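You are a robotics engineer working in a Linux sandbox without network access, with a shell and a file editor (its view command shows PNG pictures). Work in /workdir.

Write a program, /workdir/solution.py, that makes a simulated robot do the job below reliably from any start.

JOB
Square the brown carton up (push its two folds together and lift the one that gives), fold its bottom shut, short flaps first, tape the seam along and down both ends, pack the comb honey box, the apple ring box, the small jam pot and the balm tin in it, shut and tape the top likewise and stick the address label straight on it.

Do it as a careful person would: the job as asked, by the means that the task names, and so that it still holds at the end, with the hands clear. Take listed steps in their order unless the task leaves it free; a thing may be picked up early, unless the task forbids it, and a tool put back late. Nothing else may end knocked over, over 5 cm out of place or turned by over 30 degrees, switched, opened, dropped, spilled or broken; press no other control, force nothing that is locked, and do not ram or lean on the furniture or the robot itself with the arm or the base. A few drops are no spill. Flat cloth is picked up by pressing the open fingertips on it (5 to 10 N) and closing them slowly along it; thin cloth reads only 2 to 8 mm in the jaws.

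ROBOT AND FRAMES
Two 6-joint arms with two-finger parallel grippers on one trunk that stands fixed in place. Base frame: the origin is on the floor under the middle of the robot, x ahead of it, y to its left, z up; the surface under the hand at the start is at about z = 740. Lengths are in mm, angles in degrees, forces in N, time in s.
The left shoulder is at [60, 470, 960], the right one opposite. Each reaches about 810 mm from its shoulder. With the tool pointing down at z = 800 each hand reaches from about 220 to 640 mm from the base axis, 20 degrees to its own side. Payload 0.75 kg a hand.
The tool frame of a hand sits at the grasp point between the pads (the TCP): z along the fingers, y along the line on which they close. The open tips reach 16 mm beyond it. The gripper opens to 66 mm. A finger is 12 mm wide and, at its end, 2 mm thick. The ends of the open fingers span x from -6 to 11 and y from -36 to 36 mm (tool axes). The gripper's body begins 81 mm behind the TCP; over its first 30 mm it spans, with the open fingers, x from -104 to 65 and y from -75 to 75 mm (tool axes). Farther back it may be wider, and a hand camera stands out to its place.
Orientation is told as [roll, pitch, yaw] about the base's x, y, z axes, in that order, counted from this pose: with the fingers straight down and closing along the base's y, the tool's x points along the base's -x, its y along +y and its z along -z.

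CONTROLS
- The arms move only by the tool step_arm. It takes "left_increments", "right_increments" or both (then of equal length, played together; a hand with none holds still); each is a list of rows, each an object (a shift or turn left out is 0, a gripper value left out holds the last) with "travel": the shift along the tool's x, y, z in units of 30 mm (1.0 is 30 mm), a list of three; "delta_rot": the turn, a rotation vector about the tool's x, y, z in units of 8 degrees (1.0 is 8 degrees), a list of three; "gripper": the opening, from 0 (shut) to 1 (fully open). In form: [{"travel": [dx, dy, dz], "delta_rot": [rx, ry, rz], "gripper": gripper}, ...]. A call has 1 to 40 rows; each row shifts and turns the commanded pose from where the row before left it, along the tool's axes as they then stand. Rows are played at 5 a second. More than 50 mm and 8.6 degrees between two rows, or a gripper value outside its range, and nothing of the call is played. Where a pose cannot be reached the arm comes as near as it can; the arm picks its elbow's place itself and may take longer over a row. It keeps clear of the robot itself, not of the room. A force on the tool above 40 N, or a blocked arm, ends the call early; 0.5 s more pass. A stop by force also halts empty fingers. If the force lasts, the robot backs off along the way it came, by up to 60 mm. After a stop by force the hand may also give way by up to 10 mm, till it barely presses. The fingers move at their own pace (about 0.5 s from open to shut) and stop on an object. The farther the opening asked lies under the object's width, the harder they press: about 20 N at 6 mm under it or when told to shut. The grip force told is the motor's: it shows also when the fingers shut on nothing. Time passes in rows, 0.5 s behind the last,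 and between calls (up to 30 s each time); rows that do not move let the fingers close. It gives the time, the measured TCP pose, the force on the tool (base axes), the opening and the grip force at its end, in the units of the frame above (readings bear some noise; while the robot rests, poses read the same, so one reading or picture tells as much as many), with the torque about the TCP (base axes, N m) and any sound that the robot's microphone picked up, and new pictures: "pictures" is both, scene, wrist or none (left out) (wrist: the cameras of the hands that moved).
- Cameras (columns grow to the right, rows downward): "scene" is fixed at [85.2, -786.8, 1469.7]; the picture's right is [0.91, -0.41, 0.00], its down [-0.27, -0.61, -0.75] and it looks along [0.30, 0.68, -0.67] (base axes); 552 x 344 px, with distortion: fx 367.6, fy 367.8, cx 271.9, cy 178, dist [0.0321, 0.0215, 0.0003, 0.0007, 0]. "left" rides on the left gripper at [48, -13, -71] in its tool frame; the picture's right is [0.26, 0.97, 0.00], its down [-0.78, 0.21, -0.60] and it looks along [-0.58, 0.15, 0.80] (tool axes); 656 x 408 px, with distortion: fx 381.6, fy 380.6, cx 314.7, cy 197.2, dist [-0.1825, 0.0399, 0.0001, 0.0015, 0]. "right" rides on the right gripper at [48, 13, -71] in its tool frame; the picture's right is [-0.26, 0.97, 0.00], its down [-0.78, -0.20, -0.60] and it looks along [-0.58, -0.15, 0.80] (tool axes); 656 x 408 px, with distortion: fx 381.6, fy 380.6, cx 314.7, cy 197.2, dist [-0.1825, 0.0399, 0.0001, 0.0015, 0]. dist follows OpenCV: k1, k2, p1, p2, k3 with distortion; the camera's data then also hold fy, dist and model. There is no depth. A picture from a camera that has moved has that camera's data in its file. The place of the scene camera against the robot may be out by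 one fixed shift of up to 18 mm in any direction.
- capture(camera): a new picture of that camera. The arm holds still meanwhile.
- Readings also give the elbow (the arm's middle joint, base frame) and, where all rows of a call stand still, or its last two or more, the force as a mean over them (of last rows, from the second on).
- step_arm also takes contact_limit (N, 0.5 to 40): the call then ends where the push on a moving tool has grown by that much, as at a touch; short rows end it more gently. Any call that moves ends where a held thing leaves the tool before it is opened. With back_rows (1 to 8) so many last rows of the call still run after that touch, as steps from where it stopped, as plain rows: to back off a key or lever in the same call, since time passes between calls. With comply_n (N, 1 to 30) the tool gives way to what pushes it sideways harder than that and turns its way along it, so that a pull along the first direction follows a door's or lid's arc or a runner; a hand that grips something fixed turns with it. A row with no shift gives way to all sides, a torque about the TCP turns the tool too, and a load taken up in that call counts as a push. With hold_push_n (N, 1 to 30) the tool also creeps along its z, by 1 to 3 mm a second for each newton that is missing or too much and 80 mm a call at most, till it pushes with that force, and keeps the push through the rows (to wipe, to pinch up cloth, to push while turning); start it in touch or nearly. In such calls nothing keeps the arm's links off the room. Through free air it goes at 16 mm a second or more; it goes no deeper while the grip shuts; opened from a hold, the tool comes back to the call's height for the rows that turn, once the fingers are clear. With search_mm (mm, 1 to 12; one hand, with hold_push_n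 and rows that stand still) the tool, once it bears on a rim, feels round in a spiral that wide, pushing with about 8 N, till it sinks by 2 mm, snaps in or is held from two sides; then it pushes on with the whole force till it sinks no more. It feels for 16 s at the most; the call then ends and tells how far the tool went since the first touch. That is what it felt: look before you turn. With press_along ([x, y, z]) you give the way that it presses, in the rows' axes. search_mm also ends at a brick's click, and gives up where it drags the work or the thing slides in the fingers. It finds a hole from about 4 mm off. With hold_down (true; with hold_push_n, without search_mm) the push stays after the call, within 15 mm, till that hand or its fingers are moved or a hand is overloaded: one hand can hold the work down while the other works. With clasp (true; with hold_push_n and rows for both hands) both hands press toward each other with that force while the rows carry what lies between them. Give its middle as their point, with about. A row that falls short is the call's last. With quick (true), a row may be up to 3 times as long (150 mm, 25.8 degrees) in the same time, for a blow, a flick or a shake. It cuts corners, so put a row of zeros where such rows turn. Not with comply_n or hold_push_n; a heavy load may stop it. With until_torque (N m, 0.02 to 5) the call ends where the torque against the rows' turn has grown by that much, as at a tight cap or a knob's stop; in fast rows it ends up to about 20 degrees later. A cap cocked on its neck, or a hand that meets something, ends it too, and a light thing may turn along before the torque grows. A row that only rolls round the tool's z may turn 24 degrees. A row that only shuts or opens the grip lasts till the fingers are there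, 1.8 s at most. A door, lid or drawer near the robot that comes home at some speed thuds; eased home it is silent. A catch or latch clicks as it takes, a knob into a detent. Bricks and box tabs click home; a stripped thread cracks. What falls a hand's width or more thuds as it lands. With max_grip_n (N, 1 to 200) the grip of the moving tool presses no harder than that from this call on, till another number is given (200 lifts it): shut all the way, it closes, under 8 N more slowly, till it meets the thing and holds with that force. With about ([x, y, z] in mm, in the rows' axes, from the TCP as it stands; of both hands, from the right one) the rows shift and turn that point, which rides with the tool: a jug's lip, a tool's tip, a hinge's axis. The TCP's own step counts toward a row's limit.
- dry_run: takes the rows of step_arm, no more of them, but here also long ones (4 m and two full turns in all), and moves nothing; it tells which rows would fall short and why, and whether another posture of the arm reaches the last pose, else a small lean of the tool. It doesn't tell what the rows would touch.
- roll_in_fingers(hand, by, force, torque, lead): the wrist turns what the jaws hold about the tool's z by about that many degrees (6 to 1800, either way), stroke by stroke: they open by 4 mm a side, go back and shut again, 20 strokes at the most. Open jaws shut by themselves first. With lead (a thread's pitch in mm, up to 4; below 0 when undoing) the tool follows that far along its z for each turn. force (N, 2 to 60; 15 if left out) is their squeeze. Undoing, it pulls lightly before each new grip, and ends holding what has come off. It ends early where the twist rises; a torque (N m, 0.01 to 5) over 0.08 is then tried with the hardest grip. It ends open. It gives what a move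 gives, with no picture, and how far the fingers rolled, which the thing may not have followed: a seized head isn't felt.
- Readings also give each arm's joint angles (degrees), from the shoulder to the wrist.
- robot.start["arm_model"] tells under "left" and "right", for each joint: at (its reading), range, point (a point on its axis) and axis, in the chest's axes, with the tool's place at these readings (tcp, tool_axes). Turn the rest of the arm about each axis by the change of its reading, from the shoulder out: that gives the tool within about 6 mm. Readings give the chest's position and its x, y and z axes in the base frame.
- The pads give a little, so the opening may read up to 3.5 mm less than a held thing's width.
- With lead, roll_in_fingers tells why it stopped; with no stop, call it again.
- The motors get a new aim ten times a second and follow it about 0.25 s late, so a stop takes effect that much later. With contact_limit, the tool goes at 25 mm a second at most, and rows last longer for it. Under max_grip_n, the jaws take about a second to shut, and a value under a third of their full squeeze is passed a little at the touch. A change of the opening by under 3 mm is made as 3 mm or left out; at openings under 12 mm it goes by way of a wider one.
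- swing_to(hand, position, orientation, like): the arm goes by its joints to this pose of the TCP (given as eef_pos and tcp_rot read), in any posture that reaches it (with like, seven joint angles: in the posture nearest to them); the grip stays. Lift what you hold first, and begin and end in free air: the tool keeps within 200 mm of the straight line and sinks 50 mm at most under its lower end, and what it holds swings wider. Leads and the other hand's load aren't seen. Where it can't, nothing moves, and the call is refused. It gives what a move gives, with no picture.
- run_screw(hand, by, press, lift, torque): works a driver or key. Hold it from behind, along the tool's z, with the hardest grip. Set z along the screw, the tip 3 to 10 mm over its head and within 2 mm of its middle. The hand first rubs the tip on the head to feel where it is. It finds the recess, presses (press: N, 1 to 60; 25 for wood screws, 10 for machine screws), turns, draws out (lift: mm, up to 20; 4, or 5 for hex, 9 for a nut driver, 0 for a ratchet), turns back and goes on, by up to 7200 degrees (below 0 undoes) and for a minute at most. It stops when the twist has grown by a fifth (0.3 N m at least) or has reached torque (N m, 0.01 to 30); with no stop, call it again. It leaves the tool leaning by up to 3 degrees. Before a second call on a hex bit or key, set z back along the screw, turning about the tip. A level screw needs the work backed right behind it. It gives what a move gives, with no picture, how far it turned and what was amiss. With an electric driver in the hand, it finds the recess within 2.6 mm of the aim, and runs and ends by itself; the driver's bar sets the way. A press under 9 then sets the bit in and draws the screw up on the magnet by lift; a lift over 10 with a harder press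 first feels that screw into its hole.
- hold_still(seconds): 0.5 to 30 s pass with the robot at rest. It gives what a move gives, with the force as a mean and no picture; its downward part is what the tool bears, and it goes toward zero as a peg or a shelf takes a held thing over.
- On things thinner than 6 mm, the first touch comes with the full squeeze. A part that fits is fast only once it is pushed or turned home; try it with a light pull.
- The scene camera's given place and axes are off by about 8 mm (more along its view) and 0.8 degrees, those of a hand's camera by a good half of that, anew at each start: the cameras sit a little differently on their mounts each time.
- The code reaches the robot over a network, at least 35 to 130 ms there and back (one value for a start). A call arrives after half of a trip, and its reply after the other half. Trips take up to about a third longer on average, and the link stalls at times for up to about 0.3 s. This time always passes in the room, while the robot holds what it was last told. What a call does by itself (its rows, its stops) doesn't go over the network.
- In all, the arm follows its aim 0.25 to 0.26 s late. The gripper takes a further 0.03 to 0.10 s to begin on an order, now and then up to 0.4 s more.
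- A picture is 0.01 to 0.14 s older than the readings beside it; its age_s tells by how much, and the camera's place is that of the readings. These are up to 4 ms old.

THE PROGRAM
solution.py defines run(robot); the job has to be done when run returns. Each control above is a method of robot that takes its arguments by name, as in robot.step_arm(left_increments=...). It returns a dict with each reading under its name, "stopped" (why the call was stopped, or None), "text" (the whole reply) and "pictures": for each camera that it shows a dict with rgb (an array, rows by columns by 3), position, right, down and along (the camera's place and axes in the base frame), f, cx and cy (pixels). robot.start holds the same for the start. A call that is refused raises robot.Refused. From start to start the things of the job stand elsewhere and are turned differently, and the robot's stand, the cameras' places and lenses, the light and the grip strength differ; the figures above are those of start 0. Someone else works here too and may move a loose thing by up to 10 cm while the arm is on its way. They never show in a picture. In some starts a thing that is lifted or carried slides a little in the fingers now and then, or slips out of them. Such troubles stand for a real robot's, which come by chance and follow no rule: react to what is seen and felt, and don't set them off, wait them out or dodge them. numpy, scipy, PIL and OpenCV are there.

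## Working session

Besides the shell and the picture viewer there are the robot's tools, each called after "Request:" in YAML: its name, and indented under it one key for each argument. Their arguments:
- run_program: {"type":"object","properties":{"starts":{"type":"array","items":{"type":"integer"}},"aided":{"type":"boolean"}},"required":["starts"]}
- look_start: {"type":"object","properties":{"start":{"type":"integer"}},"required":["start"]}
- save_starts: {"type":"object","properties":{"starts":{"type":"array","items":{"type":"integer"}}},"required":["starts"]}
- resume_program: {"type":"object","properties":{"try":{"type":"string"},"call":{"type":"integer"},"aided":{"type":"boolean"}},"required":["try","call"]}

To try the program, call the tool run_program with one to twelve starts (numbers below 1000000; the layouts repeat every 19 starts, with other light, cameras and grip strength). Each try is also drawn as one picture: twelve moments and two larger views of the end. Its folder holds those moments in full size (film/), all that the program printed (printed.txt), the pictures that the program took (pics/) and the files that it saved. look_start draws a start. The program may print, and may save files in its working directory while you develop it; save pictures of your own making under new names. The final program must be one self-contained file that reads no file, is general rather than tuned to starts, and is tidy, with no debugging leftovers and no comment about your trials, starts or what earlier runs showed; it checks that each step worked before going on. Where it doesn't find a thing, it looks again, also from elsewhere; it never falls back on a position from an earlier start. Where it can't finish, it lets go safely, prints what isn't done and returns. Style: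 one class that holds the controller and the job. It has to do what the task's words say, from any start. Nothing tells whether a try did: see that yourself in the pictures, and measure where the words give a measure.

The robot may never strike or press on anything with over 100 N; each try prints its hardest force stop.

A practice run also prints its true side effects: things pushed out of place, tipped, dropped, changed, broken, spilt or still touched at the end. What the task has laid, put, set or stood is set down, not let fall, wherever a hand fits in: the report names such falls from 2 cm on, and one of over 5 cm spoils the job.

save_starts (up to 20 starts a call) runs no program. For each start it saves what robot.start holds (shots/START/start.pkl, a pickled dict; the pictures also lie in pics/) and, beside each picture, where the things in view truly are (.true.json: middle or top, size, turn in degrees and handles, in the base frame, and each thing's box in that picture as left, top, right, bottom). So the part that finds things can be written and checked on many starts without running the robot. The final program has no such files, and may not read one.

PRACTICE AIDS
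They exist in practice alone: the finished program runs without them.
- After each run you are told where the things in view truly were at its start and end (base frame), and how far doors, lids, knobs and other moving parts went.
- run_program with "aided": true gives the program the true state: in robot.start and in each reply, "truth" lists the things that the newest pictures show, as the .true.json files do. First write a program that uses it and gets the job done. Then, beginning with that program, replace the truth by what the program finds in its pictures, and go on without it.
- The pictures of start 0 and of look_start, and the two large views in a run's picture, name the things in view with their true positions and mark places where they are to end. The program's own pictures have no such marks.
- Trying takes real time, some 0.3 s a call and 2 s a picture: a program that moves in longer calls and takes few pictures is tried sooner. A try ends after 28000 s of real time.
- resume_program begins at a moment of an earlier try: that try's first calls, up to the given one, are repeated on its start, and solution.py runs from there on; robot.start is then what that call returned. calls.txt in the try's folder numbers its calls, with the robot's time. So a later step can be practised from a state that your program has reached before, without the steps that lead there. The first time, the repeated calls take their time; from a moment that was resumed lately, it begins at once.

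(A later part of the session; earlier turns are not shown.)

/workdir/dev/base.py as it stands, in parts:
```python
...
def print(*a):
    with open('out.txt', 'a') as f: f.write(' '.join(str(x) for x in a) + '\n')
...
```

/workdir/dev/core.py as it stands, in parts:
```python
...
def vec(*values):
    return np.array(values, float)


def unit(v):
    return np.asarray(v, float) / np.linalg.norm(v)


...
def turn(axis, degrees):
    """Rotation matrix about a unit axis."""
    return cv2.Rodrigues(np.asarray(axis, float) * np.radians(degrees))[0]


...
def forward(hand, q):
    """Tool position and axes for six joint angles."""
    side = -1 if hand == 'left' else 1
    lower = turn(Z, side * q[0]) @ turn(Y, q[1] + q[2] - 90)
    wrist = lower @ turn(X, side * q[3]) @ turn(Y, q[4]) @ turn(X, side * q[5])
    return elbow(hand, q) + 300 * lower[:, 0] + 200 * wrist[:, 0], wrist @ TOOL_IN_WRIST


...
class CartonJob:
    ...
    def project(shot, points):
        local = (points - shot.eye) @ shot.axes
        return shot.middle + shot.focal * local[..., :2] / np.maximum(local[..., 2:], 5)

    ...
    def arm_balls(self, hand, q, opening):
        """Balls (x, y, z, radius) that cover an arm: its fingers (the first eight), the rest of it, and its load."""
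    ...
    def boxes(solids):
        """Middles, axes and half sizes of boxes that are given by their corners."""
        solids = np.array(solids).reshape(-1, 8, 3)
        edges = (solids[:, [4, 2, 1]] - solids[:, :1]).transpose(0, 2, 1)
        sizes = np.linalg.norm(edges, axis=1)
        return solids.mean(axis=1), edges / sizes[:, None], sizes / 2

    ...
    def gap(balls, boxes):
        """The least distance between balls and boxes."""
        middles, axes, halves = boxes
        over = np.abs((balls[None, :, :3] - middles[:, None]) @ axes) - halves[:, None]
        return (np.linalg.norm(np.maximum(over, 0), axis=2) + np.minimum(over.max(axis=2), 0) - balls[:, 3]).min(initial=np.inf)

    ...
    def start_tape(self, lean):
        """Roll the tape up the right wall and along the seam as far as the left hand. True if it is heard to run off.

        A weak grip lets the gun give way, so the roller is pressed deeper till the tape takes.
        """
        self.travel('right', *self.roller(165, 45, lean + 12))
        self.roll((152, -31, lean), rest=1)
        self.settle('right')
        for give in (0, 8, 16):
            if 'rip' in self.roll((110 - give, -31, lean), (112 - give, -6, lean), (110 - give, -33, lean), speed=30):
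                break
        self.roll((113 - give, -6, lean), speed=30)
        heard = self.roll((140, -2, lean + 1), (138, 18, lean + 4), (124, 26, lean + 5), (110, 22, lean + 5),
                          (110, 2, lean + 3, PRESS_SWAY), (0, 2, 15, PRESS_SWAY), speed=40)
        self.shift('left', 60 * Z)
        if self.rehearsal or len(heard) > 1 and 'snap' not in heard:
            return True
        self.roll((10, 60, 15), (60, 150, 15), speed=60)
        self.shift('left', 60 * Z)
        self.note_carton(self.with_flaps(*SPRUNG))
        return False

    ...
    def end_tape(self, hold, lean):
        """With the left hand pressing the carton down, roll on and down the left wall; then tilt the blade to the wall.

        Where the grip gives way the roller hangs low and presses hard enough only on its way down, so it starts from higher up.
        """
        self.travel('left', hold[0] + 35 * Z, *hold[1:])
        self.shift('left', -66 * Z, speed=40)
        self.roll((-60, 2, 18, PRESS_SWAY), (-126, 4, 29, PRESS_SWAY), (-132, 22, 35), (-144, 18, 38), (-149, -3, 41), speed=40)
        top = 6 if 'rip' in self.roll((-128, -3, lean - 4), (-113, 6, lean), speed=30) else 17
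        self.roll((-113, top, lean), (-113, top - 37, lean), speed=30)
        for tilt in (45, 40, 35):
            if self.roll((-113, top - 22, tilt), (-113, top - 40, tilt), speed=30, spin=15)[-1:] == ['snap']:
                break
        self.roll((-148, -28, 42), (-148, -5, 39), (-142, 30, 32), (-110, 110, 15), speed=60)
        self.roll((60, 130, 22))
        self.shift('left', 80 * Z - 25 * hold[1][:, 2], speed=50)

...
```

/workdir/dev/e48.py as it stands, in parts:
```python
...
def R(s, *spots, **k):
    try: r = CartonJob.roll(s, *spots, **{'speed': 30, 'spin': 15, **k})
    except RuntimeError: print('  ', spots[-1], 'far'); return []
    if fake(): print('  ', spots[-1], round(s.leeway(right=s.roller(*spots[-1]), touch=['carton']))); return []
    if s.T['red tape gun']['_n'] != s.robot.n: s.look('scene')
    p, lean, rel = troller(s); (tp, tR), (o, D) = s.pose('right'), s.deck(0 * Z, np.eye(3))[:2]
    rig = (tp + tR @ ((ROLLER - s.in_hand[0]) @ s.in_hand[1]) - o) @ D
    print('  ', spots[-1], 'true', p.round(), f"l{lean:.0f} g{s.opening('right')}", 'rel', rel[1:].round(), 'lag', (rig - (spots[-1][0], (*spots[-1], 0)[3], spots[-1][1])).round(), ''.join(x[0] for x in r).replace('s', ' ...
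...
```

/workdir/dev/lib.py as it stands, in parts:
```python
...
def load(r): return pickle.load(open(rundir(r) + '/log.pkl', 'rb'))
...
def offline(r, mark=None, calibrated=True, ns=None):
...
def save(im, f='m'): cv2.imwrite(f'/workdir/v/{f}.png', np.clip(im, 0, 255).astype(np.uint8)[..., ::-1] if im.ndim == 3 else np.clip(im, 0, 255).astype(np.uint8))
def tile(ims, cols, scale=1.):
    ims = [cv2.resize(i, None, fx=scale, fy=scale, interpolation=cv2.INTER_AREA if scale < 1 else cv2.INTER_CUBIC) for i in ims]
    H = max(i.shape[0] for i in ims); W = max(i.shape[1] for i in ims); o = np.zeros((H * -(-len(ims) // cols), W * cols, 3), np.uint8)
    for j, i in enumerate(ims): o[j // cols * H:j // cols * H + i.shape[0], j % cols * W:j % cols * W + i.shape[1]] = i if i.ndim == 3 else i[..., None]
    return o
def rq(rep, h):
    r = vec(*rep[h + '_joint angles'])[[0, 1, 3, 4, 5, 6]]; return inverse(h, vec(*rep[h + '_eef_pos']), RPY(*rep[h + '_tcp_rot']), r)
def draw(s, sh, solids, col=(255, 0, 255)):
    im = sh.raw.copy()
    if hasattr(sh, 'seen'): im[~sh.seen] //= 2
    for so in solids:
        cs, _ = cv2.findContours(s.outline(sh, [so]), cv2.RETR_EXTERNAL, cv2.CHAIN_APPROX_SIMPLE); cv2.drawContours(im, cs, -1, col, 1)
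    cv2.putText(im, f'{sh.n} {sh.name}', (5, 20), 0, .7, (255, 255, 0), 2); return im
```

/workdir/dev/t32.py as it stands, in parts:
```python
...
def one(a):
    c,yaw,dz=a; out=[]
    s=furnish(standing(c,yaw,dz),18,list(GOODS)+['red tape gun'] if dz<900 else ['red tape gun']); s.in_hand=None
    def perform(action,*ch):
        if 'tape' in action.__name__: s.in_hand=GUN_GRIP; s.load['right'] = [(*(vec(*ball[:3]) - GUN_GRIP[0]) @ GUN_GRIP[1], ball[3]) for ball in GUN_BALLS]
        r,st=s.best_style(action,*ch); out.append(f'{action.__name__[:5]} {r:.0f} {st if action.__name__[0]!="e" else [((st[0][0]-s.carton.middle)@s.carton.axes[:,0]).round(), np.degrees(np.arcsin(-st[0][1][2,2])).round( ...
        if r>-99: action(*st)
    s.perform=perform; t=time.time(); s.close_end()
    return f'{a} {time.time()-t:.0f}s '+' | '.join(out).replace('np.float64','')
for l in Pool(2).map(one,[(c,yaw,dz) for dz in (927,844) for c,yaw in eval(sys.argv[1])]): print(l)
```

```bash
cd /workdir; d=$(ls -d runs/* | tail -1); echo $d; grep -v "^  File\|^    " $d/out.txt | sed 's/np.float64//g' | cut -c1-170
```

```text
runs/076_start42
start True
   (-126, 4, 29, -8.0) true [-113 -4 14] l31 g22.0 rel [-1 2] lag [6 4 10] rrr
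dabs
   ((-119.0), (3.0), 50) true [-132 -1 5] l46 g22.0 rel [-2 -1] lag [-9 1 7] 
   ((-121.0), (1.0), 50) true [-136 -3 -15] l45 g22.5 rel [-1 -3] lag [-7 -1 -6] 
   ((-123.0), (-2.0), 50) true [-135 -1 -17] l46 g22.5 rel [-1 -3] lag [-4 -1 -5] 
   ((-125.0), (-4.0), 50) true [-135 -1 -19] l46 g22.5 rel [-1 -3] lag [-3 -1 -4] 
wall
   (-144, -8, 40) true [-155 -1 -20] l36 g22.5 rel [-1 -3] lag [-1 -2 -3] 
   (-128, -6, 40) true [-140 -1 -19] l36 g22.5 rel [-1 -3] lag [-2 -2 -4] 
   (-116, -2, 40) true [-136 -3 -16] l34 g22.7 rel [-1 -5] lag [-6 -1 -4] 
   (-116, -14, 40) true [-136 -3 -25] l34 g22.7 rel [-2 -4] lag [-6 -1 -1] S
   (-116, -26, 40) true [-135 -1 -26] l35 g22.7 rel [-4 -4] lag [-7 7 10] rS
   (-116, -36, 40) true [-136 -2 -26] l36 g22.3 rel [-5 -2] lag [-12 9 16] rS
   (-116, -46, 40) true [-135 -3 -27] l37 g21.8 rel [-6 -0] lag [-16 12 22] 
  lags -2,2,2 13,2,5 14,3,6r 10,-1,-0 8,8,13rrr -2,-2,-1 -1,-2,-2 -0,-1,-1 1,-1,0 0,-1,-1 -0,-1,-1 -1,-1,-2 -2,-1,-2 -2,-1,-3 -2,-2,-4 -1,-1,-3 -1,0,-0
  gun in hand [4 -3 2] [-91 -18 3] g 21.8 
  keeps [5 -1 -5] [-88 -19 1]
#181 carton [363 -197] y-67 sq90 244/321 201/302
  tape 11 31 32 32 32 32 32 33 32 31 31 31 0 33 25 24
  #184 find tape gun 0.93 [410 -606 15] err [-5 1 -0]
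  #186 find tape gun 0.49 [475 -570 -163] err [60 37 2]
  keeps [4 -2 0] [-90 -19 2]
  gun in hand [3 -1 1] [-90 -18 3] g 21.8 
  #197 aim [-2 2 -2] [-0 -1 -1] seen [60 -0 98] true [59 1 98] [90 90 90 90]
== aim_gun #197 538s cpu8
start True
   (-126, 4, 29, -8.0) true [-117 -14 14] l31 g22.0 rel [-0 1] lag [6 3 10] S
dabs
   ((-126.0), (-5.0), 44) true [-134 -5 -20] l40 g22.4 rel [1 -2] lag [-5 -2 -3] 
   ((-124.0), (-2.0), 44) true [-137 -6 -19] l40 g22.4 rel [1 -3] lag [-6 -2 -4] 
   ((-122.0), (0.0), 44) true [-136 -5 -17] l39 g22.5 rel [1 -4] lag [-5 -1 -2] 
   ((-120.0), (2.0), 44) true [-137 -6 -17] l38 g22.7 rel [1 -4] lag [-6 -1 -3] 
wall
   (-144, -4, 36) true [-158 -10 -22] l31 g22.7 rel [0 -4] lag [-2 -4 -3] 
   (-128, -2, 36) true [-140 -10 -20] l32 g22.7 rel [0 -4] lag [-3 -4 -4] 
   (-116, 2, 36) true [-134 -8 -16] l31 g22.7 rel [1 -4] lag [-8 -3 -4] 
   (-116, -10, 36) true [-134 -6 -24] l30 g23.0 rel [-0 -4] lag [-6 1 2] rS
   (-116, -22, 36) true [-135 -6 -24] l31 g22.7 rel [-2 -4] lag [-7 8 12] 
   (-116, -32, 36) true [-136 -8 -25] l31 g22.4 rel [-4 -3] lag [-10 12 19] 
   (-116, -42, 36) true [-136 -7 -25] l32 g22.1 rel [-5 -2] lag [-14 17 26] 
  lags -2,2,4 10,2,4 13,2,6r 10,-2,0r 7,5,13rrr -1,-3,0 -2,-1,-1 -1,-2,-1 1,-4,-3 -1,-3,-0 -2,-3,-2 -1,-2,-1 -0,-3,-3 -2,-2,-1 -2,-3,-2 -1,-3,-3 -3,-2,-1
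  gun in hand [9 -3 2] [-85 -17 2] g 22.3 
  keeps [11 -1 -1] [-82 -18 2]
#251 carton [364 -192] y-67 sq90 243/324 195/309
  tape 30 31 32 32 32 32 32 32 32 31 31 32 0 32 25 23
```

```bash
cd /workdir/dev; rm -f ../v/m.png; cat > t90.py <<'E'
from lib import *
s, shots, D = offline('076_start42', 'aim_gun')
ims = []
for sh in shots:
    if sh.name != 'left' or sh.n < 170: continue
    T = sh.T; tr = lambda p: turn(Z, s.gyaw) @ vec(*p) + s.gauge
    a, b = tr(T['left wall']['centre']), tr(T['right wall']['centre']); u = unit(b - a); org = (a + b) / 2 + 51 * Z; Dk = np.column_stack([u, np.cross(Z, u), Z])
    ys, ss = np.meshgrid(np.arange(50, -50, -.3), np.arange(70, -70, -.3))
    P = np.where((ss > 0)[..., None], np.stack([-124 + ss, ys, 0 * ys + 2], -1), np.stack([-124 + 0 * ss, ys, 2 + ss], -1))
    px = s.project(sh, org + P @ Dk.T).astype(np.float32); im = cv2.remap(sh.raw, px[..., 0], px[..., 1], cv2.INTER_CUBIC).copy()
    for k in range(-60, 70, 10): cv2.line(im, (0, int((70 - k) / .3)), (25 + 25 * (k == 0), int((70 - k) / .3)), (0, 255, 255), 1)
    cv2.putText(im, str(sh.n), (250, 20), 0, .7, (255, 255, 0), 2); ims.append(im)
save(tile(ims, 5))
E
python3 t90.py
```

```text
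(no output)
```

View /workdir/v/m.png

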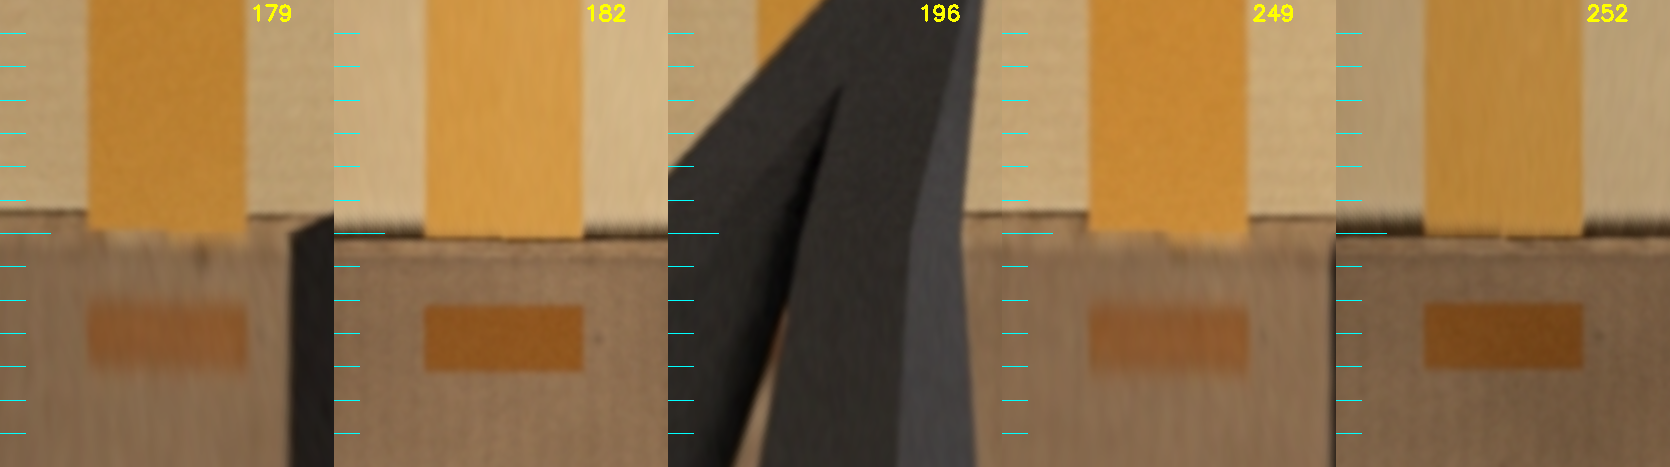

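```bash
cd /workdir/dev; rm -f ../v/m.png; sed -i "s/'076_start42'/'073_start74'/; s/sh.n < 170/not 150 < sh.n < 206/" t90.py; python3 t90.py
```

```text
(no output)
```

View /workdir/v/m.png

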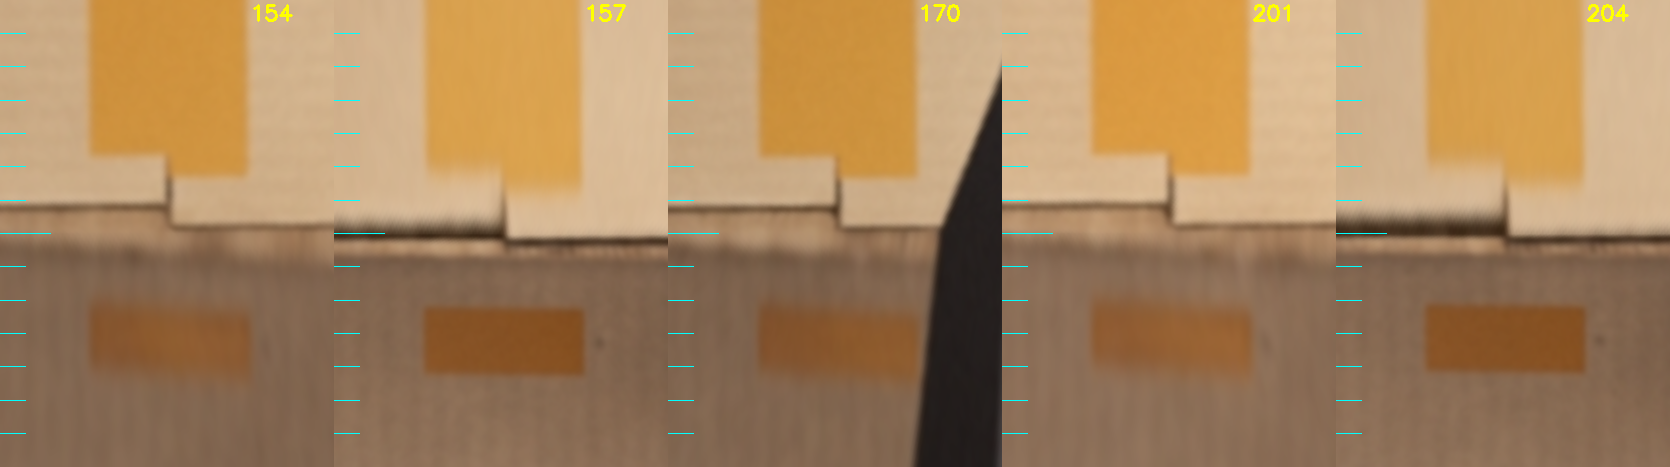

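```bash
cd /workdir; grep -v "^  File\|^    " runs/073_start132/out.txt | sed -n '/lay_down/,$p' | cut -c1-220 | head -70; grep -n "OPENING_STYLES" -B3 -A10 src/f_open.py | head -60; grep -n "insist" src/*.py | cut -c1-140
```

```text
== lay_down #140 431s cpu43
== lay_down2 #149 462s cpu44
#152 carton [409 -213] y-80 sq90 293/324 [1 1 1 0] true[90 90 90 90 1 0 0 0]
  #159 stood g 2.4
#161 carton [377 -206] y-68 sq91 137/169
#166 carton [377 -206] y-69 sq91 280/300
== set_upright3 #166 510s cpu46
== turn_carton_over #166 510s cpu46
  #187 stowed comb honey box True [-52 30 51] tilt 0
== pack_good #187 558s cpu46
  #187 carry apple ring box 8 ('left', (295, 30, 40), (180, 12, -18))
  #201 LOST apple ring box
== pack_good2 #202 596s cpu49
  #202 carry apple ring box 8 ('left', (295, 30, 40), (180, 12, -18))
  #215 LOST apple ring box
== pack_good3 #216 631s cpu51
  #216 carry apple ring box 6 ('left', (295, 30, 40), (180, 24, -18))
#226 647s L[402 54 812] e[-2 -1 1] F[-6 4 -1] g66 STOP stopped in row 3 (left hand): the force on the tool passed its limit at 48 N (the readings are from after the 
== pack_good4 #230 661s cpu53
  #230 carry apple ring box 6 ('left', (295, 30, 40), (180, 24, -32))
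  #254 not there: apple ring box
== pack_good5 #254 713s cpu56
Traceback (most recent call last):
RuntimeError: pack good keeps failing

71-
72-        ways = [(out, vec(x, y, 0)) for out in (0, -160, 160) for x in range(-60, 121, 15) for y in range(-90, 91, 30)]
73-        ways = [(0, np.zeros(3))] + sorted(ways, key=lambda way: -rating(way, ((0, -30), (0, 20), [0], [0])))[:8]
74:        for way in itertools.takewhile(lambda way: way[1].any(), sorted(ways, key=lambda way: -rating(way, OPENING_STYLES))):
75-            moves, new = slide(*way), self.carton
76-            self.note_carton(old)
77-            if self.drag('carton', *moves):
78-                self.note_carton(new)
79-                self.locate(*HANDS, or_else=[old])
80-                return True
81-        self.note_carton(old)
82-        return False
83-
84-    def open_up(self):
85-        """True once the carton stays well open."""
86-        def cramped(wanted):
87:            return self.carton.square < 10 and self.opening_room(OPENING_STYLES) < wanted
88-
89-        for _ in range(3):
90-            if cramped(6) and not self.make_room_to_open() and cramped(2):
91-                self.slide_gun(self.gun_place())
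92:        self.perform(self.open_carton, *OPENING_STYLES)
93-        return self.carton.square > 45
src/h_flaps.py:65:        self.insist(self.set_upright)
src/i_tape.py:266:        self.insist(self.aim_gun)
src/i_tape.py:283:        self.insist(self.fold_flaps)
src/i_tape.py:287:            self.insist(self.run_tape)
src/k_pack.py:100:            self.insist(self.recover_gun)
src/k_pack.py:180:            self.insist(self.pack_good, name, end, lean)
src/m_job.py:5:    def insist(step, *arguments):
src/m_job.py:24:        self.insist(self.find_things)
src/m_job.py:25:        self.insist(self.lay_gun_ready)
src/m_job.py:26:        self.insist(self.open_up)
src/m_job.py:27:        self.insist(self.set_upright)
src/m_job.py:33:        self.insist(self.lay_down)
src/m_job.py:35:        self.insist(self.set_upright)
src/m_job.py:41:        self.insist(self.slide_gun, self.gun_home)
src/m_job.py:44:        self.insist(self.stick_label)
```

```bash
cd /workdir/dev; python3 - <<'E'
from lib import *
D=load('073_start132')
for x in D['log']:
    if 188 <= x['n'] <= 254:
        r=x['rep']; t=x['T']['apple ring box']
        if 'left_eef_pos' in r: print(x['n'], x['call'][:5], {k:v for k,v in x['kw'].items() if k not in ('pictures','like','position','orientation')}, r['left_eef_pos'], r['left_grip_width'], r['left_grasp_force'], (r.get('stopped') or '')[:30], r.get('heard') or '', '|', t['centre'], t['yaw'], t['tilt'], '' if t['_n']==x['n'] else 'old') if 196 <= x['n'] <= 229 or x['n']>250 else 0
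E
```

```text
196 step_ {'left_increments': 6} [394.7, 40.2, 789.6] 63.7 0.0   | [407.0, 36.0, 758.0] -71.0 0 
197 step_ {'left_increments': 5, 'max_grip_n': 9} [401.7, 41.6, 788.8] 48.9 7.1   | [408.0, 35.0, 758.0] -71.0 1 
198 step_ {'left_increments': 7} [400.9, 50.4, 850.3] 24.0 0.1   | [408.0, 39.0, 758.0] -72.0 0 
199 step_ {'left_increments': 11} [310.2, 44.8, 849.3] 0.0 0.0   | [408.0, 39.0, 758.0] -72.0 0 
200 step_ {'left_increments': 5, 'max_grip_n': 200} [308.9, 44.5, 849.7] 65.6 0.0   | [408.0, 39.0, 758.0] -72.0 0 
201 step_ {'left_increments': 8} [323.0, 43.5, 997.3] 65.6 0.1   | [408.0, 39.0, 758.0] -72.0 0 
202 step_ {'left_increments': 14} [336.3, 204.3, 1098.2] 65.6 0.1   | [408.0, 39.0, 758.0] -72.0 0 
203 step_ {'left_increments': 22} [399.8, 53.3, 851.5] 65.6 0.1   | [408.0, 39.0, 758.0] -72.0 0 
204 step_ {'left_increments': 1} [399.7, 53.0, 851.2] 65.6 0.1   | [408.0, 39.0, 758.0] -72.0 0 
205 step_ {'left_increments': 5} [399.4, 52.5, 805.2] 65.6 0.1   | [408.0, 39.0, 758.0] -72.0 0 
206 step_ {'left_increments': 3} [399.6, 52.1, 804.9] 65.1 0.0   | [408.0, 39.0, 758.0] -72.0 0 
207 step_ {'left_increments': 3} [399.7, 51.0, 805.2] 65.3 0.1   | [408.0, 39.0, 758.0] -72.0 0 
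208 step_ {'left_increments': 3} [399.8, 51.0, 805.7] 65.1 0.1   | [408.0, 39.0, 758.0] -72.0 0 
209 step_ {'left_increments': 1} [399.9, 51.1, 805.9] 65.1 0.1   | [408.0, 39.0, 758.0] -72.0 0 
210 step_ {'left_increments': 6} [394.7, 42.4, 790.0] 63.7 0.1   | [408.0, 39.0, 758.0] -72.0 0 
211 step_ {'left_increments': 5, 'max_grip_n': 9} [402.3, 43.4, 788.8] 47.5 6.2   | [409.0, 39.0, 758.0] -72.0 1 
212 step_ {'left_increments': 7} [405.0, 55.3, 850.3] 25.1 0.0   | [410.0, 44.0, 758.0] -73.0 0 
213 step_ {'left_increments': 11} [310.1, 44.8, 848.9] 0.0 15.7   | [410.0, 44.0, 758.0] -73.0 0 
214 step_ {'left_increments': 5, 'max_grip_n': 200} [309.1, 44.3, 849.2] 65.9 0.1   | [410.0, 44.0, 758.0] -73.0 0 
215 step_ {'left_increments': 8} [325.2, 45.2, 997.0] 65.9 0.0   | [410.0, 44.0, 758.0] -73.0 0 
216 step_ {'left_increments': 14} [336.3, 202.9, 1097.1] 65.9 0.0   | [410.0, 44.0, 758.0] -73.0 0 
217 step_ {'left_increments': 22} [398.6, 58.9, 849.2] 65.9 0.2   | [410.0, 44.0, 758.0] -73.0 0 
218 step_ {'left_increments': 1} [398.5, 58.9, 849.0] 65.9 0.1   | [410.0, 44.0, 758.0] -73.0 0 
219 step_ {'left_increments': 5} [400.8, 55.7, 809.8] 65.1 0.0   | [410.0, 44.0, 758.0] -73.0 0 
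220 step_ {'left_increments': 3} [401.3, 55.0, 809.1] 64.8 0.0   | [410.0, 44.0, 758.0] -73.0 0 
221 step_ {'left_increments': 3} [401.6, 55.0, 809.0] 64.3 0.0   | [410.0, 44.0, 758.0] -73.0 0 
222 step_ {'left_increments': 3} [401.7, 55.0, 808.8] 64.0 0.0   | [410.0, 44.0, 758.0] -73.0 0 
223 step_ {'left_increments': 1} [401.7, 54.9, 808.7] 64.0 0.1   | [410.0, 44.0, 758.0] -73.0 0 
224 step_ {'left_increments': 6} [401.9, 53.3, 809.1] 63.7 0.0 stopped in row 3 (left hand):   | [410.0, 44.0, 758.0] -73.0 0 
225 swing {'hand': 'left'} [400.1, 52.9, 809.5] 65.6 0.1   | [410.0, 44.0, 758.0] -73.0 0 
226 swing {'hand': 'right'} [400.1, 52.8, 809.7] 65.6 0.1   | [410.0, 44.0, 758.0] -73.0 0 
227 step_ {'left_increments': 5, 'max_grip_n': 9} [402.4, 52.3, 810.6] 0.8 0.0   | [410.0, 44.0, 758.0] -73.0 0 
228 step_ {'left_increments': 5, 'max_grip_n': 200} [401.0, 51.8, 810.7] 65.1 0.1   | [410.0, 44.0, 758.0] -73.0 0 
229 step_ {'left_increments': 7} [402.8, 53.8, 888.2] 65.6 0.0   | [410.0, 44.0, 758.0] -73.0 0 
251 step_ {'right_increments': 3} [335.1, 204.1, 1099.5] 65.9 0.0   | [250.0, -13.0, 758.0] -137.0 0 
252 step_ {'right_increments': 1} [335.1, 204.1, 1099.5] 65.9 0.0   | [250.0, -13.0, 758.0] -137.0 0 
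253 step_ {'right_increments': 4} [335.2, 204.2, 1099.7] 65.9 0.0   | [250.0, -13.0, 758.0] -137.0 0 
254 step_ {'left_increments': 15} [143.2, 36.6, 1035.6] 65.9 0.1   | [250.0, -13.0, 758.0] -137.0 0 
```

```bash
cd /workdir/dev; rm -f ../v/m.png; python3 - <<'E'
from lib import *
s, shots, D = offline('073_start132', 'pack_good3')
x=[x for x in D['log'] if x['n']==223][0]
for k,t in x['T'].items():
    if 'flap' not in k and 'wall' not in k: print(k, t['centre'], t['size'], t.get('yaw'), t['_n'])
print(s.places, s.gauge, s.gyaw)
for n in (196,210,223):
    x=[x for x in D['log'] if x['n']==n][0]; q=rq(x['rep'],'left')+s.offset['left']; p,R=forward('left',q); print(n, q, p, R.round(2).tolist(), x['rep']['left_ft_force'], x['rep']['left_moment'], forward('left', x['goal']['left']+s.offset['left'])[0])
    b=s.arm_balls('left',q,66)
    print({k:(round(min(g:=[s.gap(y[None], s.boxes(v)) for y in b])), int(np.argmin(g))) for k,v in s.things.items()})
ims=[draw(s,sh,[]) for sh in shots if sh.n in (204,209,218,223,215,186,187)]
save(tile(ims,3,.8))
E
```

```text
brown carton [460.0, -171.0, 792.0] [240.0, 101.0, 4.0] -69.0 223
comb honey box [408.0, -137.0, 762.0] [85.0, 56.0, 30.0] 110.0 223Traceback (most recent call last):
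  File "<stdin>", line 5, in <module>
KeyError: 'centre'
```

View /workdir/v/m.png

```text
The path /workdir/v/m.png does not exist. Please provide a valid path.
```

```bash
cd /workdir/dev; rm -f ../v/m.png; python3 - <<'E'
from lib import *
s, shots, D = offline('073_start132', 'pack_good3')
x=[x for x in D['log'] if x['n']==223][0]
for k,t in x['T'].items():
    if 'flap' not in k and 'wall' not in k: print(k, t.get('centre'), t.get('size'), t.get('yaw'), t['_n'])
print(s.places, s.gauge, s.gyaw)
for n in (196,210,223):
    x=[x for x in D['log'] if x['n']==n][0]; q=rq(x['rep'],'left')+s.offset['left']; p,R=forward('left',q); print(n, q, p, R.round(2).tolist(), x['rep']['left_ft_force'], x['rep']['left_moment'], forward('left', x['goal']['left']+s.offset['left'])[0])
    b=s.arm_balls('left',q,66)
    print({k:(round(min(g:=[s.gap(y[None], s.boxes(v)) for y in b])), int(np.argmin(g))) for k,v in s.things.items()})
ims=[draw(s,sh,[]) for sh in shots if sh.n in (204,209,218,223,215,186,187)]
save(tile(ims,3,.8))
E
```

```text
brown carton [460.0, -171.0, 792.0] [240.0, 101.0, 4.0] -69.0 223
comb honey box [408.0, -137.0, 762.0] [85.0, 56.0, 30.0] 110.0 223
inside None [228.0, 158.0] -69.0 223
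apple ring box [410.0, 44.0, 758.0] [88.0, 52.0, 36.0] -73.0 223
small jam pot [415.0, 214.0, 759.0] [48.0, 48.0, 39.0] 76.0 223
balm tin [308.0, 152.0, 753.0] [54.0, 54.0, 26.0] 162.0 223
address label [503.0, 50.0, 818.0] [76.0, 114.0, 0.0] -90.0 223
label feeder [529.0, 50.0, 777.0] [120.0, 118.0, 75.0] -90.0 223
red tape gun [395.0, -630.0, 769.0] [307.0, 125.0, 58.0] 9.0 167
leaflet [737.0, -300.0, 873.0] [420.0, 193.0, 265.0] -90.0 159
{'leaflet': array([ 629., -302.,    0.]), 'label feeder': array([501.,  47.,  -1.]), 'tape gun': array([ 384., -627.,    9.]), 'balm tin': array([307., 150., 161.]), 'small jam pot': array([413., 211.,  76.]), 'apple ring box': array([406.,  41., 106.])} [-2.7  0.5  0. ] -0.30850947098930703
196 [ 50.4  42.1  79.6   6.5  45.8 156.3] [394.2  40.2 790.4] [[0.33, -0.94, 0.08], [-0.91, -0.34, -0.22], [0.23, 0.0, -0.97]] [-12.5, 7.1, 25.1] [0.23, -1.27, 0.58] [399.8  49.9 771.7]
{'leaflet': (238, 2), 'label feeder': (16, 2), 'balm tin': (83, 12), 'small jam pot': (85, 12), 'tape gun': (558, 11), 'carton': (57, 11), 'apple ring box': (-3, 0)}
210 [ 50.1  42.   79.8   7.1  46.2 152.4] [394.2  42.3 790.9] [[0.28, -0.96, 0.07], [-0.93, -0.29, -0.22], [0.23, -0.0, -0.97]] [-19.3, 11.1, 21.9] [0.19, -1.16, 0.23] [401.4  52.1 771.7]
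{'leaflet': (237, 2), 'label feeder': (15, 2), 'balm tin': (84, 6), 'small jam pot': (83, 12), 'tape gun': (559, 11), 'carton': (58, 11), 'apple ring box': (-2, 0)}
223 [ 46.5  35.2  91.2  19.5  33.1 138.9] [403.3  55.9 810.4] [[0.26, -0.96, 0.12], [-0.87, -0.29, -0.39], [0.41, -0.0, -0.91]] [-20.1, 18.7, 19.6] [-0.07, -0.86, 0.67] [403.7  57.2 806.6]
{'leaflet': (241, 0), 'label feeder': (17, 1), 'balm tin': (83, 12), 'small jam pot': (71, 12), 'tape gun': (590, 4), 'carton': (90, 11), 'apple ring box': (20, 4)}
```

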